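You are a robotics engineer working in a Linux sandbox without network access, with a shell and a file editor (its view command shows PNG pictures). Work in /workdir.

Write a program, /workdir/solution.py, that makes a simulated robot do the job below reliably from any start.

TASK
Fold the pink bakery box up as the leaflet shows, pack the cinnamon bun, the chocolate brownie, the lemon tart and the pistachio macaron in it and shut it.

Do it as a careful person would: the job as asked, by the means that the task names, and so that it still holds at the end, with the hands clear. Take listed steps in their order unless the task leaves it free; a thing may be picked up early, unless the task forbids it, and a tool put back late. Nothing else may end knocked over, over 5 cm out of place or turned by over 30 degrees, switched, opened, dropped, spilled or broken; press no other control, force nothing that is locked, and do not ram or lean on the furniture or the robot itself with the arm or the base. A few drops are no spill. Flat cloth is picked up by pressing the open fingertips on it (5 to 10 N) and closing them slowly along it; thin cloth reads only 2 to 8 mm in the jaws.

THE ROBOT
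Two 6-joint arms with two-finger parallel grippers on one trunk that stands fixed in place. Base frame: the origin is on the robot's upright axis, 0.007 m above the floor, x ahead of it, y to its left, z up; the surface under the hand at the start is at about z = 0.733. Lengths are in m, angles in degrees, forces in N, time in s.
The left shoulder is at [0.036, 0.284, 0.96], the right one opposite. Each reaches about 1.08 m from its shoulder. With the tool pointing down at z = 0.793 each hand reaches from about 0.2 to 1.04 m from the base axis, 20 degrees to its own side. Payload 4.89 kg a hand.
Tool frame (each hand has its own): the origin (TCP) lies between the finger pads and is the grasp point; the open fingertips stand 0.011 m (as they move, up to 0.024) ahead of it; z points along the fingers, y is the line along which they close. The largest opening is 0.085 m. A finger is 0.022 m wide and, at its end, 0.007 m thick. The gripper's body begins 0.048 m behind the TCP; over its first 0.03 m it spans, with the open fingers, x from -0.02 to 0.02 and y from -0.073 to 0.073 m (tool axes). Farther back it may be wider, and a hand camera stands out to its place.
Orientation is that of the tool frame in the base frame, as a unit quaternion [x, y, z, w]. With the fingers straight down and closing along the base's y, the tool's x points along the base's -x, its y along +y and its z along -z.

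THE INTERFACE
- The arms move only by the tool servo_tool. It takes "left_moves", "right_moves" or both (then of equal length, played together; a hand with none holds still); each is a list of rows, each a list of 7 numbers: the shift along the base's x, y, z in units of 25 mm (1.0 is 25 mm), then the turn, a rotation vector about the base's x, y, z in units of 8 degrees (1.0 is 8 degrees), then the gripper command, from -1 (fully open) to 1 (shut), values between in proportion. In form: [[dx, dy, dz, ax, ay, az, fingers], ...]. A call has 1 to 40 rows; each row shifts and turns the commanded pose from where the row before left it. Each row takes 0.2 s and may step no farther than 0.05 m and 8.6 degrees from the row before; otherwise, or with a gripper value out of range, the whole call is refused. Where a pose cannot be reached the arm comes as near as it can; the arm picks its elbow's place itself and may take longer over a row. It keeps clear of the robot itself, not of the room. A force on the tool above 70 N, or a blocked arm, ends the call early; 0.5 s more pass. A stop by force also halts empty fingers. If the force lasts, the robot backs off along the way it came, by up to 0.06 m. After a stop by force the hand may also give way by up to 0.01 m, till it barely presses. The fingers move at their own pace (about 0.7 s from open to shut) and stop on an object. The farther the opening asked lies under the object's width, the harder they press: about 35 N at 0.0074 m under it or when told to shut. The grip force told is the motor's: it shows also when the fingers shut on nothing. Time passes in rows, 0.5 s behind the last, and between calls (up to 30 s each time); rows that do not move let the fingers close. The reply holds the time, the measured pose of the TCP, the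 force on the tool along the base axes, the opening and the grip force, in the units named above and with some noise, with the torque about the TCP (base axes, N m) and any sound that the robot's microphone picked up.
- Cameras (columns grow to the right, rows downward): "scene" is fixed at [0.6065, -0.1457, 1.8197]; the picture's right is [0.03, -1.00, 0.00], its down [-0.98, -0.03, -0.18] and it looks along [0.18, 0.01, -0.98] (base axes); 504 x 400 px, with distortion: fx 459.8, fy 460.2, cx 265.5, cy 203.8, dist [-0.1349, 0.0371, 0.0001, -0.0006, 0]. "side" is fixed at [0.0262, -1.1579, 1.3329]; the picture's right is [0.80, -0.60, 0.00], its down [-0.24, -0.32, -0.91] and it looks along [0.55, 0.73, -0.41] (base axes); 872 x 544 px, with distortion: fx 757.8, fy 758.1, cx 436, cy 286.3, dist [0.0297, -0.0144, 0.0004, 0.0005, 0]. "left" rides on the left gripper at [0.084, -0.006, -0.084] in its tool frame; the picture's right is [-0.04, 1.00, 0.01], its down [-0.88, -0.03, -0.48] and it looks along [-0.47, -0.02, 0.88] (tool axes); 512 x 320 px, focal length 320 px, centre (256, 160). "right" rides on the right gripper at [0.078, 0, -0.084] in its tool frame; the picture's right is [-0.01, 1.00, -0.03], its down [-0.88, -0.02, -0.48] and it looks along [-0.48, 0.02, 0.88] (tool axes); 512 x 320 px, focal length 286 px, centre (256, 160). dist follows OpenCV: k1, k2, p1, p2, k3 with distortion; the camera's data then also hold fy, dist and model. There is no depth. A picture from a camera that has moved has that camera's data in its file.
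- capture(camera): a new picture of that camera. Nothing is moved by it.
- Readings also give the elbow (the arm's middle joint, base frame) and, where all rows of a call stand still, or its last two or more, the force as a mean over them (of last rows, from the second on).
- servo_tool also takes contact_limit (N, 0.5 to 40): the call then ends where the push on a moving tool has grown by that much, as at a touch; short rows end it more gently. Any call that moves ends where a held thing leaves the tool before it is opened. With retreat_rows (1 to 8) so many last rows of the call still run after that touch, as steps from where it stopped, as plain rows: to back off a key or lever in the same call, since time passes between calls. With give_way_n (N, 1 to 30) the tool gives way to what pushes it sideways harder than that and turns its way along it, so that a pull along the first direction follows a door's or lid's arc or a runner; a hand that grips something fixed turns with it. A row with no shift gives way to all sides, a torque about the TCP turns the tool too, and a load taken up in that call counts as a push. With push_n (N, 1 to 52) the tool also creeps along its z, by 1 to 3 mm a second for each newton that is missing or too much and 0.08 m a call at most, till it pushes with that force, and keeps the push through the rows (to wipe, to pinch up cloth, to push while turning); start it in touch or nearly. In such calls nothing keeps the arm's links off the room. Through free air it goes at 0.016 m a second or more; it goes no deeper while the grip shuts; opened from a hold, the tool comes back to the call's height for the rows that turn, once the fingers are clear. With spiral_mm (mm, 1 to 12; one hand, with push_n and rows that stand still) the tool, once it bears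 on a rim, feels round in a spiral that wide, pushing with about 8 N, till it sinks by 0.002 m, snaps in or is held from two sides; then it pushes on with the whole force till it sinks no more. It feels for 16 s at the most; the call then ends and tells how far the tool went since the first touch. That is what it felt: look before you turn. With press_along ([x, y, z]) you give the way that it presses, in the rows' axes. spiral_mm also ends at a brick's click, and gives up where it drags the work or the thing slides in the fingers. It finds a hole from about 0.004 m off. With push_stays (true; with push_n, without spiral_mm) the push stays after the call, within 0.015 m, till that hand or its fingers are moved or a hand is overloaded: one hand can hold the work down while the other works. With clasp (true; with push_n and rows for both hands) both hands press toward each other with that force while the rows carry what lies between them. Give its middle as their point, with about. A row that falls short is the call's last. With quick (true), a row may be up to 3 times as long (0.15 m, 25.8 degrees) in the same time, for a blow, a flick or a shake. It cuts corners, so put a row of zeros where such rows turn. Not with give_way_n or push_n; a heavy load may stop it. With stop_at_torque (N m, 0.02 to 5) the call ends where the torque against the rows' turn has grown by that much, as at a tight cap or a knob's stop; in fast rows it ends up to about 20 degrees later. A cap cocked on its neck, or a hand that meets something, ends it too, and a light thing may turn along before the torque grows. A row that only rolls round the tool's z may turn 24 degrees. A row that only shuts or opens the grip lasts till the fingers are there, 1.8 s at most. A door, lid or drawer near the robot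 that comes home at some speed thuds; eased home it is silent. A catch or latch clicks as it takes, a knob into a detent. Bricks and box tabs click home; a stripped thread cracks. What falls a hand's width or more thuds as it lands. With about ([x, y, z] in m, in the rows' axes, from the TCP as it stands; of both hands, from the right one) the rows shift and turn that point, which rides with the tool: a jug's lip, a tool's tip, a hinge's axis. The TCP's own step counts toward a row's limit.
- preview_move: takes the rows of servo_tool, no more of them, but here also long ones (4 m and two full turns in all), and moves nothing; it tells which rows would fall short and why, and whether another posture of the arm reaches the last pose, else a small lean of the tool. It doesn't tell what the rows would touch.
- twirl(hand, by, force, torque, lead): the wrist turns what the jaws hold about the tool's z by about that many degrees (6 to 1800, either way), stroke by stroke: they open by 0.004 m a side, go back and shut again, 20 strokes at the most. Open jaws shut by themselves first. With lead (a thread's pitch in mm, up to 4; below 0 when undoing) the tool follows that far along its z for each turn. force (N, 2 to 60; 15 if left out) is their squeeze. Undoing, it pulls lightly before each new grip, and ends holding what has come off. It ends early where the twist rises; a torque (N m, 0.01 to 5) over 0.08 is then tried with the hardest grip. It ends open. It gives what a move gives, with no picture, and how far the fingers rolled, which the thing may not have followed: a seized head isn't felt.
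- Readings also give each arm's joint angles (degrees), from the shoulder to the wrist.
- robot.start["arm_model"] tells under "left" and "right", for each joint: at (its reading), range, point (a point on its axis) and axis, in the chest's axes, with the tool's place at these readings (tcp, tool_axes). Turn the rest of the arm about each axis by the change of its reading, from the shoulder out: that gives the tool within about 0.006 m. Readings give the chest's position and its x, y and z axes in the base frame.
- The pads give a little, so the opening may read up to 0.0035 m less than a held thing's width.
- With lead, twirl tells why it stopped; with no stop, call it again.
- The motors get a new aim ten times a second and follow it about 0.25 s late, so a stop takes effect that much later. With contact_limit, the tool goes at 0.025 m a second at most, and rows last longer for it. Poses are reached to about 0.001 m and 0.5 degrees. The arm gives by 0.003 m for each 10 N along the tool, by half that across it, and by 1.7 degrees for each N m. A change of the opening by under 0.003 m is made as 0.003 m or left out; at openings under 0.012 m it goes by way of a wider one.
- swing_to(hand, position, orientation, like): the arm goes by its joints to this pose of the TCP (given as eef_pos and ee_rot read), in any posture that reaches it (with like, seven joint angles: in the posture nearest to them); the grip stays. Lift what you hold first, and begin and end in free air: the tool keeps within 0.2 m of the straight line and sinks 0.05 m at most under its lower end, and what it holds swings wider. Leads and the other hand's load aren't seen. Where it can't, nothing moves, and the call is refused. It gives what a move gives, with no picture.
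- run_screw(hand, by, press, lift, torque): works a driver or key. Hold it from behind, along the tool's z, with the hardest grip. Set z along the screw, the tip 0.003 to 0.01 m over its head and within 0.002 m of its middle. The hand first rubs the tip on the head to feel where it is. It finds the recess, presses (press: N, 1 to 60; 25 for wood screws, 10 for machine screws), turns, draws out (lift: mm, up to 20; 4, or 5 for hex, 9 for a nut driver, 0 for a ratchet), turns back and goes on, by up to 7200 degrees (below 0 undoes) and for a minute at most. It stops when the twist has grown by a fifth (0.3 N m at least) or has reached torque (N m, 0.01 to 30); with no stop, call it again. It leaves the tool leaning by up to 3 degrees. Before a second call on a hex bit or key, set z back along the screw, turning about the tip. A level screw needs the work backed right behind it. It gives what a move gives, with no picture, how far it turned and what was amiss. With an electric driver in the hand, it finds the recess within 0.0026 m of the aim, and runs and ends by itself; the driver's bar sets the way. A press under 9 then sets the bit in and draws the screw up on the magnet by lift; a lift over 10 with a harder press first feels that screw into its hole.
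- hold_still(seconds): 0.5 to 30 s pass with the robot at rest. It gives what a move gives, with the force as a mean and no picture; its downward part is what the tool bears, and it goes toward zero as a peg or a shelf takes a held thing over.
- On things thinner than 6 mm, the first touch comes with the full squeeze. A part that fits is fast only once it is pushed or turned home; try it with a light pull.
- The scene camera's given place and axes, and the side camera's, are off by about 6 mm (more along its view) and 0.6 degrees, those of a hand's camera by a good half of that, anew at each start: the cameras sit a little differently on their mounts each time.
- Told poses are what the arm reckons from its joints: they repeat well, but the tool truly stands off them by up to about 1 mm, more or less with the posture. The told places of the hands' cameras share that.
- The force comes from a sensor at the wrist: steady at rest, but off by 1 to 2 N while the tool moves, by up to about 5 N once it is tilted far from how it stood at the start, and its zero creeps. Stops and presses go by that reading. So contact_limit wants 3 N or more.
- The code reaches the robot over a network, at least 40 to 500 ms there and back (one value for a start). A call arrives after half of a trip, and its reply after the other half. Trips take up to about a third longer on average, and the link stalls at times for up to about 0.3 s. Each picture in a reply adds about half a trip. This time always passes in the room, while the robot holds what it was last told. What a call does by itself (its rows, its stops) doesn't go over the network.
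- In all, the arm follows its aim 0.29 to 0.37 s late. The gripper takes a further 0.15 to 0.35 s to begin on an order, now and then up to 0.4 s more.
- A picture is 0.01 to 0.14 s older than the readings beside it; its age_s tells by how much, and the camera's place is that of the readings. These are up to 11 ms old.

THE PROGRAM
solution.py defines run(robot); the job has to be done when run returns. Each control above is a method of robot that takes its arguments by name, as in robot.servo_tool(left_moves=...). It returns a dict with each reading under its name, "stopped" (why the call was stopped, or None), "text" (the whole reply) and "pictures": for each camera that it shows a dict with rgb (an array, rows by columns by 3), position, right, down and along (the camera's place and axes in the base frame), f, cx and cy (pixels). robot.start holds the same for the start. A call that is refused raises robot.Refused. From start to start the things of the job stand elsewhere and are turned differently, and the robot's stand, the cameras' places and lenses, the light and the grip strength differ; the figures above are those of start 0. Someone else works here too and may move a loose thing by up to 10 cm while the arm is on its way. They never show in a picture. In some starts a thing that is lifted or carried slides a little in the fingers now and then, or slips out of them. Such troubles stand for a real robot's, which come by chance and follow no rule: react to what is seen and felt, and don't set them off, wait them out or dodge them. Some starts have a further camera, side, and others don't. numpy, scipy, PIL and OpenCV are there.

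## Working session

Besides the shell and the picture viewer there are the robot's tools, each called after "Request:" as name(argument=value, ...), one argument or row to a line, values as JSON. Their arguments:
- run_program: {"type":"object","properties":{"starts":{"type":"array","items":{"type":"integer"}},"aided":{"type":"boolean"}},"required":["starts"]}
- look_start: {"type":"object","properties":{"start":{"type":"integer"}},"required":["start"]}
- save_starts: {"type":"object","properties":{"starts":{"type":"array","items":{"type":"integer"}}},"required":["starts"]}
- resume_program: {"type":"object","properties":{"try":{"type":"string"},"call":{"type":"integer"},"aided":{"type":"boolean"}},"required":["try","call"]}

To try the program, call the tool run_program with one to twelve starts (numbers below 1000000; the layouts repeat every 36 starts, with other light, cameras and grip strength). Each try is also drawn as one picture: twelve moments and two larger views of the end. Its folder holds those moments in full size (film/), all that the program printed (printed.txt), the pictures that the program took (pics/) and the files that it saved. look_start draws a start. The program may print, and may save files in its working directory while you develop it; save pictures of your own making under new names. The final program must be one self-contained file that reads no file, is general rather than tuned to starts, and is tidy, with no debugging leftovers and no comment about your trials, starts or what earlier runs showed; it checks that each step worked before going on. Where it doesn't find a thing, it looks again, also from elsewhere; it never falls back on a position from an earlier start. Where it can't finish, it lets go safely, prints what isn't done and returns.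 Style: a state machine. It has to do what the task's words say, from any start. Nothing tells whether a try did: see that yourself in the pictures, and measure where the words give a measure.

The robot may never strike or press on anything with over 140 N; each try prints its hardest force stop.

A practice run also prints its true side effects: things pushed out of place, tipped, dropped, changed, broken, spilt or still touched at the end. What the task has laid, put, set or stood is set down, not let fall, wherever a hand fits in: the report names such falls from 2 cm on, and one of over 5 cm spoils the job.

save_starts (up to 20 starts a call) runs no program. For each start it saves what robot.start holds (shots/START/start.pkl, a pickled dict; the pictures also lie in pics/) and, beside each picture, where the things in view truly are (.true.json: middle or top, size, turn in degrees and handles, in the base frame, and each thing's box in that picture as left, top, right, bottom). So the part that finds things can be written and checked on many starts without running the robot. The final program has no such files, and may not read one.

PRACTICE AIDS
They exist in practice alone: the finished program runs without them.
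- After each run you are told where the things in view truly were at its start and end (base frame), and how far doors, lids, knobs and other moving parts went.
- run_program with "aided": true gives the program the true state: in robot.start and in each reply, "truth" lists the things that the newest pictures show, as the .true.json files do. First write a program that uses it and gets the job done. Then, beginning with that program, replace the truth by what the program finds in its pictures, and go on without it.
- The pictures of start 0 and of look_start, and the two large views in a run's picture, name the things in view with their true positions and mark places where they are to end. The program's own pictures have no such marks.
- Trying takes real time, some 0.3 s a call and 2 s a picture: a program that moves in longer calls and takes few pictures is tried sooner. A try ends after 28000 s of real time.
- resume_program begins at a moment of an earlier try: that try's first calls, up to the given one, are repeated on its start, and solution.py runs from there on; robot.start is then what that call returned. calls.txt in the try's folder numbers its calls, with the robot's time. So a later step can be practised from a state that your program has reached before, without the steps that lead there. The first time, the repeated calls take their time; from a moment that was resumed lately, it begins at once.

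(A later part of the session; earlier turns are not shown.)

```bash
cd /workdir; cat dev/st.sh; dev/st.sh 055_start33 raise_front roll_front lock_front | head -80 | cut -c1-220; cat src/c_arms.py
```

```text
#!/bin/bash
# st.sh run state...: the log of these states
R=$1; shift; for S in "$@"; do awk -v s="== $S" '/^==/{on=($0==s)} on' /workdir/runs/$R/log.txt | sed 's/  */ /g; s/ $//; s/^\(#[0-9]*\) [0-9]*s/\1/' | grep -v '^#[0-9]* \(scene\|left\|right\)$' | tr '\n' ';'; echo; done
== raise_front;#123 L(0,144,93) F(-1,0,0) g85/0;#124 L(0,145,17) F(-1,0,1) g85/0;#125 L(0,145,9) F(-1,0,2) g85/0 STOP;#126 L(-1,167,14) F(0,0,1) g85/0;#127 L(0,164,7) F(-1,2,3) g85/0;#128 L(0,158,7) F(-2,2,2) g85/0 STOP 
== roll_front;#146 R(0,-44,100) F(1,1,0) g0/18 [2,0,1 0 0];#147 R(0,-92,100) F(1,0,1) g80/0;#148 R(0,-92,40) F(-1,0,6) g62/0 RS91 FW26 LS89;#149 L(0,221,128) F(-1,0,1) g0/18 RS88 LBE83;#150 L(-1,222,46) F(-1,0,1) g0/18;#
== lock_front;#167 R(0,-92,108) F(1,0,0) g61/0;#168 R(65,95,66) F(2,3,6) g0/13 [-11,-59,2 -5 1] FW6 WT65 IW22;#169 R(65,96,63) F(3,4,8) g0/12 [-11,-59,4 -5 2] FW3 IW26;#170 R(65,96,60) F(3,5,8) g0/13 [-13,-60,6 -5 3] FW0
# ------------------------------------------------------------------ moving

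OPEN = 85.0
HALF_FINGER = 11.0
JAW_STEP = 3.1
TOUCHING = 0.23
SHOULDERS = {'left': np.array([60, 420, 960]), 'right': np.array([60, -420, 960])}
DOWN = Rotation.from_quat([0, 1, 0, 0])
Pose = namedtuple('Pose', 'position rotation gap rows', defaults=(None, None, None, 1))


def finger_length(gap):
    """How far the fingertips stand ahead of the grasp point at this opening."""
    return np.sqrt(57.15 ** 2 - (gap / 2 - 5.3) ** 2) - 32.8


def leaning(toward, angle):
    return turn(arc(V, -U, toward), angle)


def stance(roll=0, toward=0, lean=0):
    """Fingers down, rolled (0: closing along v, camera on the near side), wrist leaning to a bearing."""
    return leaning(toward, lean) * turn(W, roll) * DOWN


def at(point, rotation, gap=0.0, rows=1, x=0.0, y=0.0):
    """The pose that brings the fingertips' end, at x and y of the tool, to a point."""
    return Pose(np.subtract(point, rotation.apply([x, y, finger_length(gap)])), rotation, gap, rows)


def shifted(pose, by, rows=1):
    return pose._replace(position=pose.position + by, rows=rows)


def drawn_back(pose, by):
    return shifted(pose, -by * pose.rotation.apply(W))


def posture(hand, position, axes):
    """With the tool there (base frame): the arm's spare reach, its wrist's roll and its wrist's three joints."""
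    side = 1 if hand == 'right' else -1
    wrist = position - 242 * axes[..., 2] - SHOULDERS[hand]
    swing = np.arctan2(wrist[..., 1], wrist[..., 0]) - side * np.arcsin(
        np.minimum(134 / np.hypot(wrist[..., 0], wrist[..., 1]), 1))
    across = np.stack([-np.sin(swing), np.cos(swing), 0 * swing], -1)
    link = np.cross(axes[..., 2], across)
    link /= np.linalg.norm(link, axis=-1, keepdims=True)
    roll = bearing(-np.sum(link * axes[..., 0], -1), np.sum(link * axes[..., 1], -1))
    joints = np.array([wrist, wrist - 100 * link, wrist - 100 * link - 134 * side * across])
    return 817 - np.linalg.norm(joints[2], axis=-1), roll, joints + SHOULDERS[hand]


def posture_in(frame, hand, pose):
    return posture(hand, frame.to_base(pose.position), (frame.rotation * pose.rotation).as_matrix())


def facing(point, rotation, distance=150):
    """The pose from which the hand's camera has a point in the middle of its picture, clear of the fingers."""
    return Pose(np.subtract(point, rotation.apply([44 - 0.43 * distance, 0, distance])), rotation, OPEN)


def overlooking(frame, hand, point, distance):
    """The steepest view of a point that an arm can reach."""
    toward = bearing(*(frame.from_base(SHOULDERS[hand]) - point)[:2])
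    poses = [facing(point, stance(toward - 180, toward, lean), distance) for lean in range(0, 45, 5)]
    return max(poses, key=lambda pose: min(posture_in(frame, hand, pose)[0], 12))


def between(start, end, share):
    swing = (end.rotation * start.rotation.inv()).as_rotvec(degrees=True)
    return Pose(start.position + share * (end.position - start.position), turn(swing, share) * start.rotation,
                start.gap + share * (end.gap - start.gap))


class Arms:
    """Leads the hands through poses that are given in the frame of the work."""

    def __init__(self, robot):
        self.robot, self.reading, self.frame = robot, robot.start, Frame()
        self.aims = {hand: Pose(gap=self.gap(hand)) for hand in HANDS}
        self.pressing, self.clicks = dict.fromkeys(HANDS), 0
        self.take_aims(*HANDS)

    def take_aims(self, *hands):
        """Takes the measured poses for the commanded ones, as the robot does after a stop."""
        for hand in hands:
            self.aims[hand] = Pose(1000 * np.array(self.reading[hand + '_eef_pos']),
                                   Rotation.from_quat(self.reading[hand + '_ee_rot']), self.aims[hand].gap)

    def aim(self, hand):
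        position, rotation, gap, _ = self.aims[hand]
        return Pose(self.frame.from_base(position), self.frame.rotation.inv() * rotation, gap)

    def gap(self, hand):
        return float(np.clip(1000 * self.reading[hand + '_finger_gap'], 0, OPEN))

    def squeeze(self, hand):
        return self.reading[hand + '_finger_force']

    def force(self, hand):
        return self.frame.rotation.apply(np.array(self.reading[hand + '_wrist_force']), inverse=True)

    def tip(self, hand, x=0.0, y=0.0):
        """Where the fingertips' end is measured to be."""
        offset = Rotation.from_quat(self.reading[hand + '_ee_rot']).apply([x, y, finger_length(self.gap(hand))])
        return self.frame.from_base(1000 * np.array(self.reading[hand + '_eef_pos']) + offset)

    def track(self, hand, poses, step):
        """The commanded poses, row by row in the base frame, that lead through these poses."""
        track = [self.aims[hand]]
        for position, rotation, gap, rows in poses:
            start = track[-1]
            end = Pose(start.position if position is None else self.frame.to_base(position),
                       start.rotation if rotation is None else self.frame.rotation * rotation,
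                       start.gap if gap is None else gap)
            rows = int(np.ceil(max(rows, np.linalg.norm(end.position - start.position) / step,
                                   np.degrees((end.rotation * start.rotation.inv()).magnitude()) / 8)))
            track += [between(start, end, (i + 1) / rows) for i in range(rows)]
        return [pose._replace(position=pose.position.round(1)) for pose in track]  # The robot counts in 0.1 mm.

    def move(self, hand, *poses, step=40.0, carrying=False, **options):
        """Moves a hand through poses; tells whether a touch, or the loss of its load, ended the move."""
        track = self.track(hand, poses, step)
        while len(track) > 1:
            part = track[:41]
            rows = [[*(b.position - a.position) / 25, *(b.rotation * a.rotation.inv()).as_rotvec(degrees=True) / 8,
                     np.clip(1 - 2 * b.gap / OPEN, -1, 1)] for a, b in zip(part, part[1:])]
            self.reading = self.robot.servo_tool(**{hand + '_moves': np.array(rows).tolist()}, **options)
            self.aims[hand], track = part[-1], track[40:]
            self.clicks += self.reading['text'].count('click')
            reason = self.reading['stopped']
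            if reason:
                self.take_aims(*HANDS)
                if carrying or 'contact_limit' in options:
                    return True
                if 'force' in reason or 'block' in reason:
                    raise Failed(f'the {hand} arm was stopped: {reason}')
                track = self.rejoin(hand, part[1:], track[1:], step)
        return False

    def rejoin(self, hand, begun, rest, step):
        """What is left of a track after card that the jaws had squeezed has slid out of them."""
        here = self.aims[hand]
        passed = np.argmin([np.linalg.norm(pose.position - here.position) for pose in begun])
        self.aims[hand] = here._replace(gap=begun[passed].gap)
        return self.track(hand, [Pose(self.frame.from_base(pose.position), self.frame.rotation.inv() * pose.rotation,
                                      pose.gap) for pose in begun[passed:] + rest], step)

    def travel(self, hand, pose, *further):
        """Moves through free air, rolling the way round that the wrist allows, and checks the arrival."""
        start = self.aim(hand)
        pose = pose._replace(gap=start.gap if pose.gap is None else pose.gap)
        rolls = [posture_in(self.frame, hand, end)[1] for end in (start, pose)]
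        unrolled = [end._replace(rotation=end.rotation * turn(W, -roll)) for end, roll in zip((start, pose), rolls)]
        midway = between(*unrolled, 0.5)
        self.move(hand, midway._replace(rotation=midway.rotation * turn(W, np.mean(rolls))), pose, Pose())
        if np.linalg.norm(1000 * np.array(self.reading[hand + '_eef_pos']) - self.aims[hand].position) > 12:
            self.take_aims(hand)
            raise Failed(f'the {hand} hand fell short of its place')
        if further:
            self.move(hand, *further)

    def rise(self, hand, by):
        self.move(hand, shifted(self.aim(hand), by * W, 3))

    def wait(self, seconds):
        self.reading = self.robot.hold_still(seconds=seconds)

    def steady_squeeze(self, hand):
        """The mean of the grip force, which jitters on soft things."""
        forces = [self.squeeze(hand)]
        while len(forces) < (5 if np.mean(forces) > TOUCHING / 2 or self.reading['stopped'] else 2):
            self.move(hand, Pose(), carrying=True)
            forces.append(self.squeeze(hand))
        return np.mean(forces)

    def step_jaws(self, hand, *steps):
        """Sets the jaws so much wider than now, step after step; tells whether they bounced off something."""
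        return self.move(hand, *[Pose(gap=self.aims[hand].gap + step) for step in steps], carrying=True)

    def grip_gently(self, hand, narrowest, soft):
        """Closes the jaws until they just hold something, and tells whether they do.

        The jaws make no step under 3 mm. They feel for the first touch in small steps, each by way
        of a wider opening. What is soft then takes one whole step, as more than that may dent it.
        """
        enough = np.inf if soft else 1.0
        while self.aims[hand].gap > narrowest:
            force = self.steady_squeeze(hand)
            if force > enough:
                return True
            if soft and force > TOUCHING:
                enough = TOUCHING if self.step_jaws(hand, -JAW_STEP) else 0.7
            else:
                self.step_jaws(hand, JAW_STEP, -0.7)
        return False

    def carry(self, hand, pose):
        """Moves what the jaws hold gently, taking a loose hold in; tells whether it is still held."""
        for _ in range(4):
            stopped = self.move(hand, pose._replace(gap=None), step=15, carrying=True)
            if (stopped or self.squeeze(hand) < 2 * TOUCHING) and self.steady_squeeze(hand) < TOUCHING:
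                self.step_jaws(hand, -JAW_STEP)
                if self.steady_squeeze(hand) < TOUCHING:
                    return False
            if not stopped:
                return True
        raise Failed(f'the {hand} arm keeps being stopped')

    def hold_down(self, hand, point, rotation, force):
        """Sets the shut fingers on the card and leaves them pressing there."""
        if self.pressing[hand] == point:
            return
        self.let_up(hand)
        spot = at(point, rotation)
        self.travel(hand, shifted(spot, 95 * W), shifted(spot, 30 * W), shifted(spot, 8 * W, 2))
        self.pressing[hand] = point
        self.move(hand, shifted(spot, -force / 6 * W, 6))
        self.move(hand, Pose(rows=5), shifted(self.aim(hand), -force / 20 * U, 2),
                  push_n=force, push_stays=True, press_along=[0, 0, -1])
        if self.force(hand)[2] < force / 2:
            raise Failed(f'the {hand} hand found nothing to hold down')

    def let_up(self, hand, by=(0, 0, 110)):
        if self.pressing[hand]:
            self.pressing[hand] = None
            self.move(hand, shifted(self.aim(hand), by, 4), Pose(rows=2))
            self.take_aims(hand)
```

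```bash
cd /workdir; dev/st.sh 055_start33 roll_front | cut -c1-2200; echo; dev/st.sh 055_start32 roll_front | cut -c1-2000;  echo; grep -l "IW84" runs/055_*/sum.txt; ls runs/055_start33 | grep -v pkl; ls runs/055_start33/film
```

```text
== roll_front;#146 R(0,-44,100) F(1,1,0) g0/18 [2,0,1 0 0];#147 R(0,-92,100) F(1,0,1) g80/0;#148 R(0,-92,40) F(-1,0,6) g62/0 RS91 FW26 LS89;#149 L(0,221,128) F(-1,0,1) g0/18 RS88 LBE83;#150 L(-1,222,46) F(-1,0,1) g0/18;#151 L(-1,106,102) F(0,2,1) g0/18 [2,0,6 0 3] RFE88 BW3 FW72 LBE86 WT12 IW19 LFE88;#152 L(-1,62,27) F(0,0,4) g0/18 [2,36,1 0 0] RBE83 RS87 BW-0 FW75 LBE82 LS87 WT71 IW36;#153;#154 L(-1,90,123) F(-1,1,0) g0/18 RS79 RFE86 FW49 WT49 IW26 LFE85;#155 L(-1,103,113) F(-2,0,0) g85/0;#156 L(-1,103,37) F(-1,2,5) g85/1 [2,26,1 -1 0] FW4 WT102 IW48;#157 L(-1,61,70) F(-2,2,5) g85/0 [5,-29,1 1 0] RBE126 RS78 FW14 LBE109 LS78 WT91 IW42;#158 L(-1,73,53) F(-1,2,3) g47/1 [4,-39,1 0 0] FW7 LBE85 WT78 IW38;#159 L(-1,72,46) F(0,1,3) g47/0 [2,-43,1 0 0] RBE122 RS76 FW4 WT76;#160 L(-1,70,38) F(-1,0,2) g47/0 [1,-55,1 0 0] RBE86 FW18 WT53 IW26;#161 L(0,71,31) F(-1,0,1) g44/0;#162 L(-1,75,24) F(-1,0,1) g38/0;#163 L(-1,78,19) F(-1,0,0) g30/0;#164 L(-1,83,15) F(-1,0,1) g20/1 [2,-54,1 0 0] FW14;#165 L(-1,87,16) F(-1,-2,4) g11/9 [0,-52,1 -1 0] WT68 IW18;#166 L(0,87,17) F(-2,1,5) g9/16 WT72 IW13;roll_front#145 [0,-52,1 -1 0] RS76 FW14 WT72;== roll_front;#197 R(0,-92,100) F(0,0,1) g82/0;#198 R(1,-92,43) F(0,0,10) g63/2 RS92 LS91;#199 L(-1,102,113) F(-1,1,0) g85/0;#200 L(-1,104,36) F(-1,2,3) g85/1 FW-0 WT65 IW31;#201 L(-1,61,71) F(-1,1,5) g85/1 [1,-7,1 0 0] RBE91 RFE99 FW18 LBE88 WT102 IW45 LFE99;#202 L(-1,73,53) F(-1,1,3) g46/0 RFE89 FW10 LFE88;#203 L(-1,71,47) F(0,0,3) g46/0 RS88 FW8 LS86 IW46;#204 L(-1,71,39) F(0,0,4) g46/0 RS92 FW4 LS91 WT109;#205 L(-1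,71,32) F(-1,0,4) g44/0 RFE91 FW1 WT115 LFE91;#206 L(-1,74,25) F(-1,0,4) g37/0 RFE95 WT121 LFE95;#207 L(-1,78,20) F(-1,-1,4) g30/0 RFE97 WT125 LFE97;#208 L(-1,83,16) F(0,-2,3) g20/0 WT128 LFE98;#209 L(-1,87,15) F(-1,-2,4) g10/0 RFE99 WT130;#210 L(-1,88,14) F(-2,0,1) g4/0 FW3 LFE100; FAILED the rolled wall is not between the jaws;roll_front#196 FAILED the rolled wall is not between the jaws [1,-7,1 0 0] RBE91 RS92 RFE100 FW3 LBE88 LS91 WT131 IW47 LFE100;#211 R(0,-92,152) F(1,1,1) g62/0 RBE86 RS81 LBE85 LS82 WT132;#212 R(-392,-247,270) F(2,0,0) g84/0 LS80;#213 L(-5,88,23) F(-1,0,0) g75/0 [1,7,1 0 0] RS72 FW6 LS79 IW44;#214 L(-5,87

== roll_front;#145 R(-1,-43,99) F(1,1,0) g0/32 [0,0,0 0 0];#146 R(0,-93,100) F(0,1,0) g80/0;#147 R(1,-93,43) F(0,1,9) g64/3 RS92 RFE88 FW26 LS90;#148 L(-1,222,128) F(0,0,1) g0/32;#149 L(0,222,47) F(0,0,2) g0/33;#150 L(-1,106,103) F(1,2,1) g0/32 [0,0,5 0 3] BW3 FW72 WT17 IW13 LS92 LFE89;#151 L(-1,59,30) F(0,-3,5) g0/32 [0,-1,0 0 0] RFE90 BW0 FW90 WT70 IW87;#152 WT71;#153 L(-1,90,123) F(0,1,1) g0/33 FW51 WT41 IW51;#154 L(-1,102,114) F(0,0,1) g85/0;#155 L(0,103,36) F(0,1,1) g85/0;#156 L(-1,62,70) F(-1,4,2) g85/0 [0,-1,1 0 0] FW89;#157 L(-1,73,53) F(1,2,2) g45/0 [1,-6,0 0 0] RBE91 FW84 WT44 IW54 LBE92;#158 L(0,71,46) F(1,2,2) g45/0 WT51 IW62;#159 L(-1,70,39) F(0,1,3) g45/0 FW82 WT54 IW69;#160 L(-1,71,33) F(1,0,4) g45/1 WT56 IW76;#161 L(-1,74,25) F(0,-2,3) g38/2 [1,-5,0 0 0] FW86 WT49 IW96;#162 L(-1,78,20) F(0,-2,3) g30/1 [1,-4,0 0 0] FW88 WT56 IW101;#163 L(-1,83,16) F(0,-2,2) g20/1 FW89 WT62 IW108;#164 L(-1,87,14) F(0,-3,2) g10/1 [1,-1,0 0 0] RBE88 WT65 IW115 LBE88;#165 L(-1,87,14) F(0,-2,1) g9/16;roll_front#144 [1,-1,0 0 0] RS92 RFE90 FW90 WT65 IW115 LS92 LFE90;

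runs/055_start31/sum.txt
calls.txt
film
film.png
log.txt
pics
printed.txt
solution.py
sum.txt
00_0s.png
01_34s.png
02_69s.png
03_131s.png
04_209s.png
05_261s.png
06_308s.png
07_390s.png
08_529s.png
09_638s.png
10_716s.png
11_795s.png
```

```bash
cd /workdir; cat dev/hook.py; for r in runs/055_* runs/051_*; do echo -n "$r "; dev/st.sh $(basename $r) roll_front | tr ';' '\n' | sed -n '4p;7,8p' | cut -c1-75 | tr '\n' '|'; echo; done
```

```text
# ======================= development only
import pickle, time, traceback
np.set_printoptions(precision=1, suppress=True, linewidth=200)
AB = {'right side':'RS','left side':'LS','right front ear':'RFE','left front ear':'LFE','right back ear':'RBE','left back ear':'LBE','front wall':'FW','wall top':'WT','inner wall':'IW','back wall':'BW','lid':'LID','lid flap':'FLAP','right lid wing':'RW','left lid wing':'LW'}
def log(*a, both=False):
    for n in ('log.txt', 'sum.txt')[:1 + both]:
        with open(n, 'a') as f: print(*a, file=f)
fm = lambda x, d=0: ','.join(f'{v:.{d}f}' for v in np.round(x, d) + 0.0)
class Proxy:
    def __init__(s, robot):
        s.robot, s.start, s.Refused = robot, robot.start, robot.Refused
        s.n = 0; s.ang = {}; s.shown = {}; s.T = {}; s.job = None; s.clock = 0; s.note(robot.start)
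    def note(s, r):
        s.T.update({t['name']: t for t in r.get('truth', [])}); s.clock = r.get('clock', s.clock)
        s.ang.update({AB[n[16:]]: t['now'] for n, t in s.T.items() if 'now' in t and n[16:] in AB})
    def err(s):
        b = s.T.get('pink bakery box'); f = s.job.box
        return f"[{fm(f.from_base(np.array(b['centre']) * 1000) - [0, 0, 1.5])} {(b['yaw'] - f.yaw) % 360 - 180:.0f} {b['tilt']}]".replace('-0 ', '0 ') if b else ''
    def news(s, shown):
        new = {k: v for k, v in s.ang.items() if abs(v - shown.get(k, 0)) > (1.4 if shown is s.shown else 2.4)}; shown.update(new); e = s.err()
        out = (e if e != shown.get('box') else '') + ' ' + ' '.join(f'{k}{v:.0f}' for k, v in new.items()); shown['box'] = e
        for n, t in s.T.items():
            if 'box' not in n and 'centre' in t:
                c = np.array(t['centre']) * 1000
                if np.linalg.norm(c - shown.setdefault(n, c)) > 2.5: out += f" {n.split()[-1]}({fm(s.job.box.from_base(c))})" + (f"t{t['tilt']}" if t.get('tilt') else ''); shown[n] = c
        return out
    def call(s, name, kw):
        r = getattr(s.robot, name)(**kw); s.n += 1; s.note(r); A = s.job.arms; out = f'#{s.n} {s.clock:.0f}s '
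        if name == 'capture':
            c = kw['camera']; out += c
            pickle.dump(dict(camera=c, picture=r['pictures'][c], T=s.T, ang=s.ang, state=s.state, box=(s.job.box.origin, s.job.box.yaw), angles=s.job.angles, mounts=s.job.mounts, reading={k: v for k, v in A.reading.items() if k[:4] in ('left', 'righ')}), open(f'v{s.n:03d}_{c}.pkl', 'wb'))
        else:
            old, A.reading = A.reading, r
            for h in HANDS:
                if h + '_moves' in kw: out += f"{h[0].upper()}({fm(A.tip(h))}) F({fm(A.force(h))}) g{A.gap(h):.0f}/{A.squeeze(h):.0f} "
            A.reading = old
            if r['stopped']: out += 'STOP '
            if r['stopped'] and 'contact_limit' not in kw: log('   stop:', r['stopped'][:70], both='left the tool' not in r['stopped'])
            out += ' '.join(l for l in r['text'].split('\n') if 'heard' in l)
        log(out, s.news(s.shown)); return r
    def servo_tool(s, **kw): return s.call('servo_tool', kw)
    def hold_still(s, **kw): return s.call('hold_still', kw)
    def capture(s, **kw): return s.call('capture', kw)
def plain(x):
    if isinstance(x, Frame): return ('#F', x.origin, x.yaw)
    if isinstance(x, View): return ('#V', x.camera, x.picture)
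    if isinstance(x, tuple) and hasattr(x, '_fields'): return ('#N', type(x).__name__, [plain(y) for y in x])
    if isinstance(x, dict): return {k: plain(v) for k, v in x.items()}
    if isinstance(x, list): return [plain(v) for v in x]
    return x
def rich(x, mounts):
    if isinstance(x, tuple) and len(x) == 3 and isinstance(x[0], str) and x[0][0] == '#':
        return Frame(*x[1:]) if x[0] == '#F' else View(x[1], x[2], mounts) if x[0] == '#V' else globals()[x[1]](*[rich(y, mounts) for y in x[2]])
    if isinstance(x, dict): return {k: rich(v, mounts) for k, v in x.items()}
    if isinstance(x, list): return [rich(v, mounts) for v in x]
    return x
class Halt(BaseException): pass
def short(name): return '_'.join(w for w in name.split() if w not in ('the', 'a', 'wall'))
class DevJob(Job):
    def __init__(s, robot):
        P = Proxy(robot); super().__init__(P); P.job = s; s._resume = None; s._sum = {}; s._notes = []; P.state = ''
        if RESUME:
            d = pickle.load(open(f'/workdir/runs/{RESUME[0]}/st{RESUME[1]}.pkl', 'rb')); P.n = RESUME[1]; P.ang = d['ang']; P.T = {**d['T'], **P.T}
            s.mounts.update(d['job'].pop('mounts')); s.__dict__.update(rich(d['job'], s.mounts)); s.arms.__dict__.update(rich(d['arms'], s.mounts)); s._resume = RESUME[2] if len(RESUME) > 2 else d['state']; P.news(s._sum); P.news(P.shown)
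    def follow(s, fit):
        before = s.box; o = dict(calibrate='blank' in s.robot.state)
        try: return super().follow(fit)
        finally:
            share = fit.share
            if share < 0.6: s._notes.append(f'{share:.0%}')
            log(f'   locate {fm(before.from_base(s.box.origin))} {s.box.yaw - before.yaw:.1f} share {share:.2f}', s.robot.err(), *([f'{c[0]}({fm(v, 1)})' for c, v in s.mounts.items() if v.any()] if o.get('calibrate') else []))
    def check(s, view, hinge, *a):
        try: super().check(view, hinge, *a)
        finally: s._notes.append(f'~{s.angles[hinge]:.0f}')
    def spot(s, view, name, *a):
        score, place = super().spot(view, name, *a); t = s.robot.T.get(name)
        e = f"({fm(s.box.from_base(place.origin)[:2] - s.box.from_base(np.array(t['centre']) * 1000)[:2])})" if t else ''
        log('   spot', name.split()[1], view.camera, f'{score:.2f}', fm(s.box.from_base(place.origin)), e)
        if s.robot.state[:4] in ('choo', 'pack'): s._notes.append(f'{score:.2f}{e}')
        return score, place
    def after(s, state, ang): pass
def wrapped(name, action):
    def act(s, *a):
        if s._resume: state, s._resume = s._resume, None; return state
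        P = s.robot; P.state = short(name); n = P.n
        pickle.dump(dict(state=name, ang=P.ang, T=P.T, job=plain({k: v for k, v in s.__dict__.items() if k not in ('robot', 'arms') and k[0] != '_'}), arms=plain({k: v for k, v in s.arms.__dict__.items() if k not in ('robot', 'reading')})), open(f'st{n}.pkl', 'wb'))
        if P.state == UNTIL: raise Halt()
        log('==', P.state)
        try: return action(s, *a)
        except (Failed, P.Refused) as e:
            log('   FAILED', e); s._notes.append(f'FAILED {e}'); FAILS.append(e)
            if len(FAILS) > MAXFAILS: raise Halt()
            raise
        finally:
            t = s.transfer
            if P.state == 'choose_pastry' and P.n > n: s._notes.insert(0, f'{t.name.split()[1]} {t.hand[0]}{t.lean} m{t.merit:.0f}')
            if P.state == 'pick_pastry_up': s._notes.append(f'g{s.arms.gap(t.hand):.0f}/{s.arms.squeeze(t.hand):.1f}')
            log(f'{P.state}#{n}', *s._notes, P.news(s._sum), both=True); s._notes.clear(); s.after(P.state, P.ang); P.state = 'recover'
    return act
for _n, _s in STATES.items(): STATES[_n] = _s._replace(action=wrapped(_n, _s.action))
RESUME = None; UNTIL = None; FAILS = []; MAXFAILS = 99; Job = DevJob; _run = run
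def run(robot):
    try: _run(robot)
    except Halt: pass
    except Exception: log(traceback.format_exc(), both=True)
runs/055_start31 #155 R(1,-93,41) F(1,0,5) g65/0 [-1,1,1 0 0] RS88 FW22 LS90|#158 L(0,106,104) F(1,1,1) g0/19 [-1,0,6 0 3] RBE89 BW4 RFE88 FW72 LBE89 WT|#159 L(-1,60,29) F(-1,-3,6) g0/19 [-2,2,1 -1 0] RBE85 RS90 BW0 RFE90 FW89 L|
runs/055_start32 #147 R(1,-93,43) F(0,1,9) g64/3 RS92 RFE88 FW26 LS90|#150 L(-1,106,103) F(1,2,1) g0/32 [0,0,5 0 3] BW3 FW72 WT17 IW13 LS92 LFE89|#151 L(-1,59,30) F(0,-3,5) g0/32 [0,-1,0 0 0] RFE90 BW0 FW90 WT70 IW87|
runs/055_start33 #148 R(0,-92,40) F(-1,0,6) g62/0 RS91 FW26 LS89|#151 L(-1,106,102) F(0,2,1) g0/18 [2,0,6 0 3] RFE88 BW3 FW72 LBE86 WT12 IW1|#152 L(-1,62,27) F(0,0,4) g0/18 [2,36,1 0 0] RBE83 RS87 BW-0 FW75 LBE82 LS8|
runs/055_start35 #153 R(1,-91,43) F(0,1,11) g63/2 RS91 LS91 FW25|#156 L(0,107,103) F(2,1,0) g0/31 [0,1,6 0 3] RBE89 RFE89 BW4 LBE87 FW73 WT1|#157 L(-1,59,31) F(1,-6,6) g0/31 [0,-4,0 1 0] RBE93 BW0 LBE90 FW90 WT98 IW6|
runs/055_start36 #148 R(1,-92,43) F(0,0,9) g65/2 RS91 RFE86 FW28 LS92|#151 L(0,106,104) F(0,0,-1) g0/21 [0,1,4 0 3] RFE89 BW3 FW74 WT20 IW8 LFE89|#152 L(-1,59,30) F(-1,-4,4) g0/20 [0,1,0 0 0] BW0 FW90 WT70 IW82|
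runs/055_start38 #146 R(1,-93,42) F(1,-1,8) g64/1 RS91 FW27 LS92|#149 L(0,106,103) F(0,3,0) g0/30 [1,0,6 0 3] RFE89 IW9 FW71 BW3 WT22 LFE89|#150 L(-1,60,30) F(0,-2,4) g0/30 [0,-2,1 0 0] IW87 FW88 BW0 WT70|
runs/055_start40 #145 R(1,-92,43) F(0,0,8) g64/1 RS91 FW19 LS90|#148 L(-1,106,102) F(1,2,1) g0/24 [-1,-2,1 -1 1] RBE88 RFE89 IW33 FW67 LBE8|#149 L(-1,60,28) F(0,-3,4) g0/24 [-1,-2,0 -1 0] IW90 FW88 WT68|
runs/055_start41 #148 R(0,-92,43) F(0,0,8) g64/3 RS92 FW27 LS91|#151 L(-1,106,103) F(0,2,1) g0/20 [0,0,4 0 2] BW2 RFE89 FW73 WT14 IW16 LFE8|#152 L(-1,59,29) F(0,-4,5) g0/20 [0,0,0 0 0] BW0 FW90 WT69 IW86|
runs/055_start53 #147 R(0,-92,43) F(-1,0,9) g63/2 [1,-1,0 0 0] RS92 RFE88 FW29 LS90|#150 L(-1,106,104) F(0,3,0) g0/34 [1,-1,6 0 3] BW3 FW72 WT20 LS92 IW8 LBE88|#151 L(-1,60,30) F(0,-2,5) g0/34 [2,-3,0 0 0] RFE90 BW0 FW90 WT71 IW89|
runs/055_start58 #150 R(1,-92,42) F(0,1,9) g65/2 RS92 RFE88 LS91 FW30|#153 L(0,106,103) F(1,2,0) g0/18 [1,1,5 0 3] BW3 FW74 WT19 IW9 LFE89|#154 L(-1,59,29) F(2,-3,5) g0/19 [0,-1,1 1 0] BW0 RFE90 FW90 WT70 IW85|
runs/055_start60 #161 R(1,-93,42) F(-2,1,8) g65/2 RS92 RFE88 FW26 LS90|#164 L(-1,106,102) F(-1,0,0) g0/22 [3,0,5 0 3] BW2 FW72 LS92 WT17 IW13 LFE8|#165 L(-1,60,30) F(-1,-5,5) g0/22 [2,-1,1 1 0] BW0 RFE90 FW90 WT70 IW88|
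runs/055_start62 #152 R(0,-92,40) F(1,0,5) g64/0 [-1,0,1 0 0] RS89 LS90 FW27|#155 L(-1,106,102) F(0,2,1) g0/28 [-1,0,6 0 3] RBE90 BW3 LBE88 RFE88 FW73 W|#156 L(-1,60,29) F(0,-2,5) g0/29 [-1,-1,1 -1 0] BW0 FW89 WT97 IW57|
runs/051_start10 #150 R(1,-92,42) F(0,0,8) g64/2 RS92 RFE88 LS92|#153 L(0,106,104) F(1,2,-2) g0/20 [2,0,5 -1 3] BW3 IW13 WT15 FW74 LFE89|#154 L(-1,60,29) F(1,-3,3) g0/20 [2,0,1 -1 0] BW0 IW87 LBE85 WT69 RFE90 FW9|
runs/051_start17 #145 R(1,-92,43) F(0,0,9) g64/3 [-1,0,0 -1 0] RS91 FW21 LS91|#148 L(0,105,103) F(-1,0,1) g0/17 [-1,0,6 -1 3] RBE90 BW3 RFE89 IW9 FW72 WT|#149 L(-1,59,29) F(0,-5,5) g0/16 [-1,-2,0 0 0] BW0 IW88 FW90 WT71|
runs/051_start20 #145 R(1,-92,42) F(-1,1,10) g64/2 RS92 RFE88 FW28 LS92|#148 L(0,106,102) F(-2,4,-1) g0/28 [0,-1,3 0 2] BW2 FW72 WT15 IW16 LFE89|#149 L(0,60,28) F(0,-1,2) g0/28 [0,-1,0 0 0] RFE90 BW0 FW90 WT69 IW90|
runs/051_start21 #154 R(1,-92,40) F(1,-1,5) g65/0 [-1,-1,0 -1 0] RS89 LS88 FW23|#157 L(0,106,103) F(1,1,1) g0/27 [-1,-1,5 -1 3] RBE89 BW3 LBE89 RFE88 FW72 |#158 L(0,58,32) F(1,-5,7) g0/26 [-2,-5,0 0 0] RBE92 BW0 LBE91 LS90 FW90 WT9|
runs/051_start23 #151 R(1,-93,43) F(0,0,10) g66/3 RS91 LS91 FW22|#154 L(1,106,103) F(0,1,-1) g0/17 [3,0,5 0 2] RBE88 BW2 RFE89 FW72 WT10 IW2|#155 L(-1,59,29) F(1,-3,4) g0/18 [2,-1,1 1 0] BW0 FW89 WT71 IW87|
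runs/051_start25 #152 R(0,-93,44) F(0,0,8) g64/2 RS90 FW20 LS90|#155 L(-1,106,103) F(2,2,0) g0/32 [0,-5,2 0 1] RBE90 RS92 RFE89 FW68 LBE89 |#156 L(-1,60,30) F(2,-3,4) g0/32 [0,-5,0 0 0] FW88 WT71 IW92|
runs/051_start26 #151 R(1,-93,43) F(0,0,9) g65/2 RS91 FW28 LS92|#154 L(-1,106,103) F(0,1,0) g0/32 [-1,0,4 -1 3] RFE89 BW3 IW14 WT16 FW73 LF|#155 L(-1,60,29) F(1,-5,4) g0/32 [-1,0,0 -1 0] BW0 IW85 WT70 FW90|
runs/051_start27 #146 R(1,-93,43) F(-1,-1,10) g62/3 RS92 RFE88 LS91 FW29|#149 L(0,106,103) F(2,0,1) g0/28 [0,0,5 0 2] BW2 FW73 WT18 IW11 LFE89|#150 L(-1,59,29) F(2,-5,6) g0/29 [0,-1,1 1 0] RFE90 BW0 FW90 WT69 IW87|
runs/051_start29 #145 R(1,-92,42) F(0,0,6) g64/1 RS92 RFE88 LS92|#148 L(0,106,104) F(0,1,0) g0/19 [0,0,5 0 3] BW3 FW73 WT15 IW12 LFE89|#149 L(0,60,30) F(0,-4,4) g0/18 [-1,-1,0 0 0] RFE90 BW0 FW90 WT70 IW88|
runs/051_start30 #149 R(0,-92,43) F(1,1,8) g62/2 RS90 FW16 LS91|#152 L(0,106,104) F(0,2,1) g0/18 [1,-5,0 0 0] RBE90 RFE89 IW17 WT19 FW67 LB|#153 L(0,59,30) F(2,-5,4) g0/18 IW92 WT70 FW88|
runs/051_start34 #154 R(1,-92,43) F(1,-1,8) g64/3 RS91 LS91 FW20|#157 L(0,106,104) F(-1,0,-1) g0/28 [2,-1,2 -1 1] RFE89 IW13 FW67 WT25 LFE89|#158 L(-1,60,30) F(-2,-4,3) g0/28 [2,-1,0 -1 0] IW88 FW90 WT71|
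runs/051_start9 #147 R(1,-92,43) F(1,0,12) g62/3 RS91 LS91 FW25|#150 L(-1,106,102) F(0,1,0) g0/32 [0,0,4 0 3] BW3 RFE89 FW73 WT20 IW10 LFE8|#151 L(-2,60,29) F(0,-4,5) g0/32 [0,0,0 0 0] BW0 FW90 WT70 IW84|
```

View /workdir/runs/055_start33/film.png

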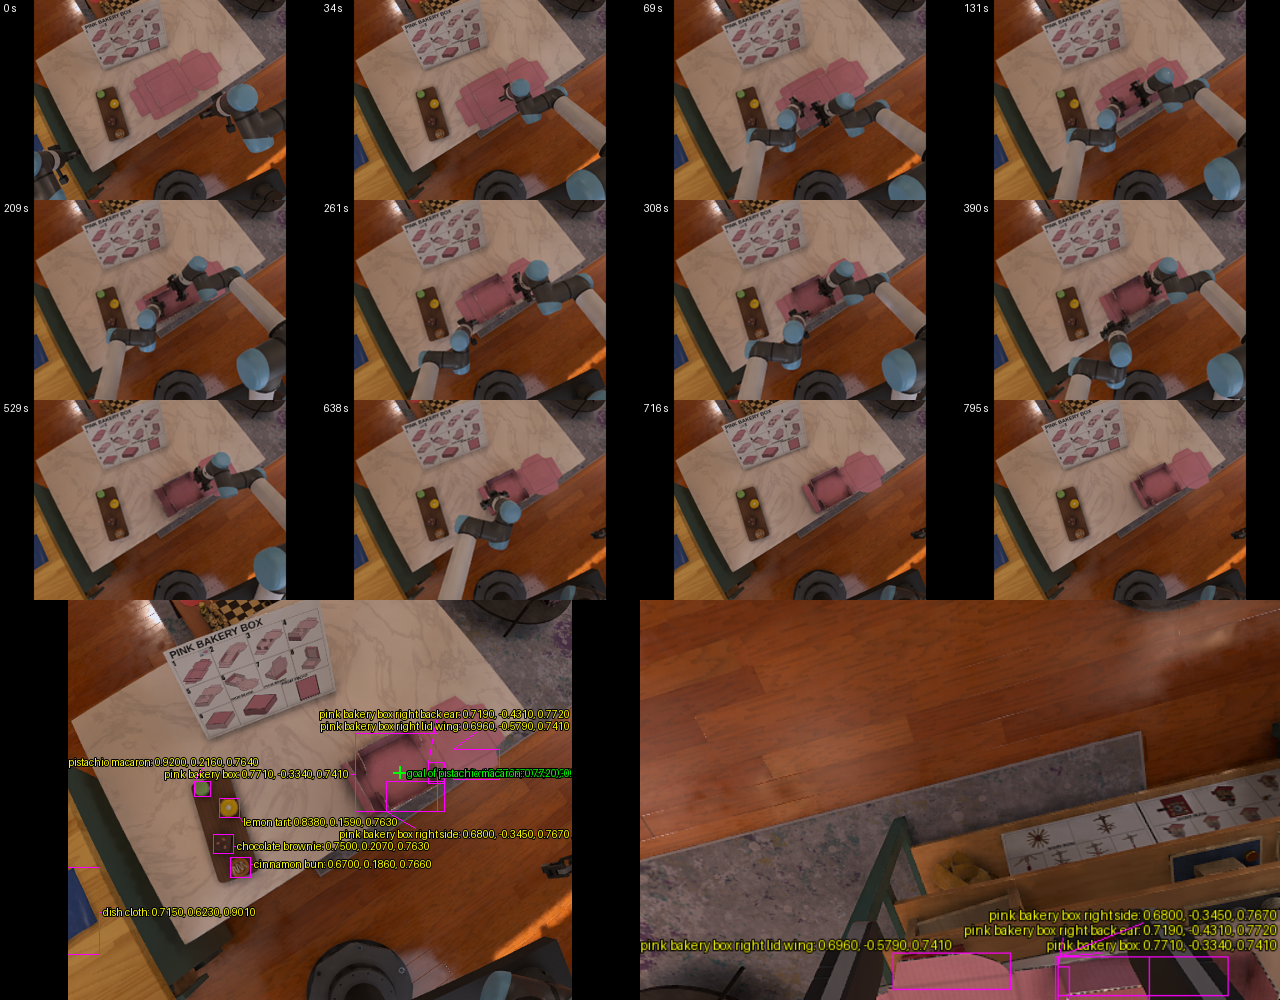

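```bash
cd /workdir; cat src/b_see.py src/g_run.py; cat dev/b.sh; cat dev/extra.py | head -20
```

```text
# ------------------------------------------------------------------ seeing

PINK, DARK = np.float32([1, -2, 1]), np.float32([0, -0.2, -0.2])
BOARD = np.array([295.0, 111.0, 12.0])


class View:
    """A picture and the place of its camera, put right by the error of the camera's mount."""

    def __init__(self, camera, picture, mounts):
        self.camera, self.picture, self.mounts = camera, picture, mounts
        self.position = 1000 * np.array(picture['position'])
        self.axes = np.array([picture[name] for name in ('right', 'down', 'along')])
        self.colour = np.log(cv2.GaussianBlur(np.float32(picture['rgb']), (0, 0), 0.7) + 12)
        self.pink = self.colour @ PINK

    def project(self, points):
        """Pixel places of points of the base frame."""
        mount, lens = self.mounts[self.camera], self.picture
        seen = turn(mount[3:], 1).apply((points - self.position) @ self.axes.T + mount[:3])
        x, y = np.clip(seen[:, :2] / np.maximum(seen[:, 2:], 1), -5, 5).T
        k1, k2, p1, p2, k3 = lens.get('dist', np.zeros(5))
        r = x * x + y * y
        gain = 1 + r * (k1 + r * (k2 + r * k3))
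        x, y = (x * gain + 2 * p1 * x * y + p2 * (r + 2 * x * x),
                y * gain + 2 * p2 * x * y + p1 * (r + 2 * y * y))
        return np.c_[lens['f'] * x + lens['cx'], lens.get('fy', lens['f']) * y + lens['cy']]

    def plan(self, frame, us, vs, w=0.0):
        """The colours of a level plane, by u and v; zero where the picture ends."""
        grid = np.stack(np.meshgrid(us, vs, [w], indexing='ij'), -1).reshape(-1, 3)
        pixels = np.float32(self.project(frame.to_base(grid))).reshape(len(us), len(vs), 2)
        return cv2.remap(self.colour, pixels, None, cv2.INTER_LINEAR)

    def outline(self, frame, angles):
        """The rims at which the pink should end in this view: the box's silhouette and the cuts that show."""
        eye, shape = frame.from_base(self.position), folded(angles)
        placed = shape[RIMS.panel]
        facing = np.sign(transform(np.linalg.inv(shape), eye)[RIMS.panel, 2:] - CARD / 2)
        flat = RIMS.point + CARD / 2 * facing * W
        points = transform(placed, flat)
        outward, through = (transform(placed, flat + step) - points for step in (RIMS.outward, -facing * W))
        aside = np.cross(np.cross(outward, through), points - eye)
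        aside *= (np.sign(np.sum(aside * outward, axis=1)) / np.linalg.norm(aside, axis=1))[:, None]
        pixels = self.project(frame.to_base(points))
        normals = self.project(frame.to_base(points + aside)) - pixels
        scale = np.linalg.norm(normals, axis=1, keepdims=True) + 1e-6
        cuts = RIMS.cut & (CARD * np.sum(scale * aside * through, axis=1) > 2)
        cuts &= (first_hit(shape, eye, points) > 0.97) & (first_hit(shape, eye, points + 5 * outward) > 1.03)
        free = np.all([np.isinf(first_hit(shape, eye, points + aside * step / scale)) for step in (2, 5, 8)], axis=0)
        free &= np.all(cdist(pixels, pixels[cuts]) > 12, axis=1)
        keep = np.flatnonzero((cuts | free) & np.all((pixels > 6) & (pixels < np.flip(self.pink.shape) - 7), axis=1))
        keep = keep[np.unique(pixels[keep] // 4, axis=0, return_index=True)[1]]
        return RIMS.panel[keep], flat[keep], pixels[keep], (normals / scale)[keep]

    def edges(self, frame, angles, search):
        """The outline, moved to where the pink ends within so many mm; without a normal where it doesn't."""
        panels, flat, pixels, normals = self.outline(frame, angles)
        reach = 1.5 + search * self.picture['f'] / max(np.linalg.norm(self.position - frame.origin), 200)
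        offsets = np.arange(-reach, reach, 0.25)
        steps = sum(sign * along(self.pink, pixels, normals, offsets - sign * d)
                    for sign in (1, -1) for d in (0.75, 1.75)) / 2
        best = (steps * (1 - 0.4 * abs(offsets) / reach)).argmax(axis=1)
        found = (steps.max(axis=1) > 0.07) & (best > 0) & (best < len(offsets) - 1)
        return panels, flat, pixels + offsets[best, None] * normals, normals * found[:, None]


def along(image, pixels, normals, offsets):
    """An image's values at these offsets along each pixel's normal."""
    places = pixels[:, None] + normals[:, None] * np.reshape(offsets, (1, -1, 1))
    return map_coordinates(image, [places[..., 1], places[..., 0]], order=1, mode='nearest')


Fit = namedtuple('Fit', 'frame angles share support')


def fit_box(views, frame, angles, searches=(10, 5, 2, 1), height=0.01, calibrate=False):
    """Lays the box's outline on the pictures by its place and the angles of its bent hinges.

    Also tells the share of the outline that matches, and a score by which to compare fits.
    height is the doubt about the table's height. With calibrate, the blank also serves as
    a target from which the errors of the cameras' mounts are found.
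    """
    mounts, expected = views[0].mounts, np.array(list(angles.values()), float)
    cameras = sorted({view.camera for view in views}) if calibrate else []
    doubts = np.concatenate([(100, 100, height, 30), np.full(len(angles), 2)] + [
        np.array([3, 3, 6, 0.35, 0.35, 0.35]) * (1 if camera in HANDS else 2) for camera in cameras])

    def unpack(x):
        place, bends, errors = np.split(x, (4, 4 + len(angles)))
        mounts.update(zip(cameras, errors.reshape(-1, 6).copy()))
        return frame.moved(*place), dict(zip(angles, expected + bends))

    def misses(x, matches):
        place, bends = unpack(x)
        shape = folded(bends)
        return np.concatenate([
            np.sum((view.project(place.to_base(transform(shape[panels], flat))) - pixels) * normals, axis=1)
            for view, (panels, flat, pixels, normals) in zip(views, matches)])

    def costs(x, matches, scale):
        miss = misses(x, matches)
        return np.r_[miss / np.hypot(1, miss / scale), x / doubts]

    x = np.concatenate([np.zeros(4 + len(angles))] + [mounts[camera] for camera in cameras])
    for search in searches:
        matches = [view.edges(*unpack(x), search) for view in views]
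        x = least_squares(costs, x + 1e-3, args=(matches, 0.5 + search / 2), method='lm', max_nfev=20 * len(x)).x
    close = (abs(misses(x, matches)) < 1.5) & np.concatenate([match[3].any(axis=1) for match in matches])
    return Fit(*unpack(x), close.sum() / max(len(close), 50), np.sum(close - 0.3))


def gauge(views, frame, angles, hinge):
    """The angle of one hinge at which the box's outline matches the pictures best."""
    def support(angle):
        found = [view.edges(frame, {**angles, hinge: angle}, 3)[3].any(axis=1) for view in views]
        return np.sum(np.concatenate(found) - 0.3) - abs(angle - angles[hinge]) / 10

    return max(range(0, 121, 2 if hinge in ('back', 'lid') else 5), key=support)


def fit_fold(views, frame, angles, hinge, angle):
    """Fits the box with a hinge folded to an angle, unless the pictures clearly show it unmoved or elsewhere."""
    def fit(guess):
        guesses = {**angles, hinge: guess}
        if 'back' in angles and hinge != 'back':
            guesses['back'] = gauge(views, frame, guesses, 'back')
        return fit_box(views, frame, guesses)

    expected = fit(angle)
    others = map(fit, (angles.get(hinge, 0), gauge(views, expected.frame, expected.angles, hinge)))
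    return max(expected._replace(support=expected.support + 8), *others, key=lambda option: option.support)


def search_shape(view, frame, us, vs, tint, polygons, yaws):
    """The frame in which flat polygons best cover a patch that has more of a tint than its ground."""
    cell = us[1] - us[0]
    slope = np.dstack(np.gradient(cv2.GaussianBlur(view.plan(frame, us, vs) @ tint, (0, 0), 1.2)))
    slope /= np.linalg.norm(slope, axis=2, keepdims=True) + 0.03
    half, found = int(np.linalg.norm(np.vstack(polygons), axis=1).max() / cell) + 4, []
    for yaw in yaws:
        shape = np.zeros((2 * half + 1, 2 * half + 1), np.float32)
        for corners in polygons:
            drawn = turn(W, yaw).apply(corners)[:, 1::-1] / cell + half
            cv2.fillPoly(shape, [np.int32(np.round(drawn))], 1)
        pattern = np.dstack(np.gradient(cv2.GaussianBlur(shape, (0, 0), 0.8)))
        _, score, _, (j, i) = cv2.minMaxLoc(cv2.matchTemplate(slope, pattern, cv2.TM_CCORR))
        found.append((score, us[i + half], vs[j + half], yaw))
    _, u, v, yaw = max(found)
    return frame.moved(u, v, 0, yaw)


def search_box(view, around, angles):
    """The rough place of the box, folded so far, wherever it is on the table."""
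    eye = around.from_base(view.position)
    panels = [transform(matrix, panel.corners) for matrix, panel in zip(folded(angles), PANELS.values())]
    shadows = [eye + (corners - eye) * eye[2] / (eye[2] - corners[:, 2:]) for corners in panels]
    return search_shape(view, around, np.arange(-700, 700, 5.0), np.arange(-1100, 1100, 5.0),
                        PINK, shadows, range(-60, 61, 3))


def search_board(view, edge):
    """The frame of the dark serving board, which lies to the left of the box."""
    corners = BOARD * [(1, 1, 0), (1, -1, 0), (-1, -1, 0), (-1, 1, 0)] / 2
    return search_shape(view, edge.moved(w=BOARD[2]), np.arange(-70, 550, 3.0), np.arange(20, 700, 3.0),
                        DARK, [corners], range(-90, 90, 2))


def search_table_edge(view, box):
    """A frame on the table's near edge, with u pointing over the table: where its colour first breaks off."""
    cell = 2.0
    us, vs = np.arange(0, -400, -cell), np.arange(-520, 400, cell)
    blank = np.zeros((len(us), len(vs)), np.uint8)
    for panel in PANELS.values():
        cv2.fillPoly(blank, [np.int32((panel.corners[:, 1::-1] - (vs[0], 0)) / (cell, -cell))], 1)
    colour = view.plan(box, us, vs)
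    steps = np.linalg.norm(colour[4:] - colour[:-4], axis=2) * (1 - cv2.dilate(blank, np.ones((13, 13)))[2:-2])
    breaks = (steps[:-1] > 0.25) & (steps[:-1] >= steps[1:])
    points = np.c_[us[breaks.argmax(axis=0) + 2], vs][breaks.any(axis=0)]
    lines = []
    for yaw in np.arange(-45, 45, 0.5):
        support = np.exp(-((points @ (cos(yaw), sin(yaw)) - us[:, None]) / 3) ** 2).sum(axis=1)
        lines.append((support.max(), us[support.argmax()], yaw))
    _, u, yaw = max(lines)
    return box.moved(yaw=yaw).moved(u)


# ------------------------------------------------------- the state machine

State = namedtuple('State', 'action arguments fallback', defaults=((), None))
STATES = {
    'find the blank': State(Job.find_blank),
    'place the blank': State(Job.place_blank, fallback='find the blank'),
    'raise the near side': State(Job.raise_side, [NEAR]),
    'raise the far side': State(Job.raise_side, [FAR]),
    'turn the far back ear': State(Job.turn_back_ear, [FAR]),
    'turn the near back ear': State(Job.turn_back_ear, [NEAR]),
    'turn the far front ear': State(Job.turn_front_ear, [FAR]),
    'turn the near front ear': State(Job.turn_front_ear, [NEAR]),
    'raise the front wall': State(Job.raise_front),
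    'roll the front wall': State(Job.roll_front),
    'lock the front wall': State(Job.lock_front, fallback='roll the front wall'),
    'place the tray': State(Job.place_tray),
    'square the far back ear': State(Job.square_ear, [FAR]),
    'square the near back ear': State(Job.square_ear, [NEAR]),
    'raise the back wall': State(Job.raise_back, [245]),
    'bend the near wing': State(Job.bend_rim, [NEAR]),
    'bend the far wing': State(Job.bend_rim, [FAR]),
    'bend the flap': State(Job.bend_rim, [0]),
    'lay the lid flat': State(Job.lay_lid_flat),
    'crease the near wing': State(Job.crease_wing, [NEAR]),
    'crease the far wing': State(Job.crease_wing, [FAR]),
    'raise the lid': State(Job.raise_back, [203]),
    'find the pastries': State(Job.find_pastries),
    'choose a pastry': State(Job.choose_pastry, fallback='find the pastries'),
    'pick the pastry up': State(Job.pick_pastry, fallback='find the pastries'),
    'pack the pastry': State(Job.pack_pastry, fallback='find the pastries'),
    'check the contents': State(Job.check_contents, fallback='find the pastries'),
    'lower the lid': State(Job.lower_lid),
    'shut the lid': State(Job.shut_lid, fallback='lower the lid'),
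}
FOLLOWING = dict(zip(STATES, [*list(STATES)[1:], None]))
TRIES = 4


def run(robot):
    job, state, failures, troubled = Job(robot), 'find the blank', Counter(), False
    while state:
        action, arguments, fallback = STATES[state]
        try:
            if troubled:
                job.let_go()
                if state != 'find the blank':
                    job.find_box_again()
            state, troubled = action(job, *arguments) or FOLLOWING[state], False
        except (Failed, robot.Refused) as trouble:
            print(f'Could not {state}: {trouble}.')
            failures[state, len(job.packed)] += 1
            if max(failures.values()) == TRIES:
                with suppress(Failed, robot.Refused):
                    job.let_go()
                print('Not done:', ', '.join(list(STATES)[list(STATES).index(state):]) + '.')
                return
            state, troubled = fallback or state, True
    print('The box is folded, packed and shut.')
#!/bin/bash
# b.sh [extra python]: development build
cd /workdir; cat src/[a-z]_*.py dev/hook.py dev/extra.py > solution.py; echo "$1" >> solution.py; python3 -c "import ast;ast.parse(open('/workdir/solution.py').read())"
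```

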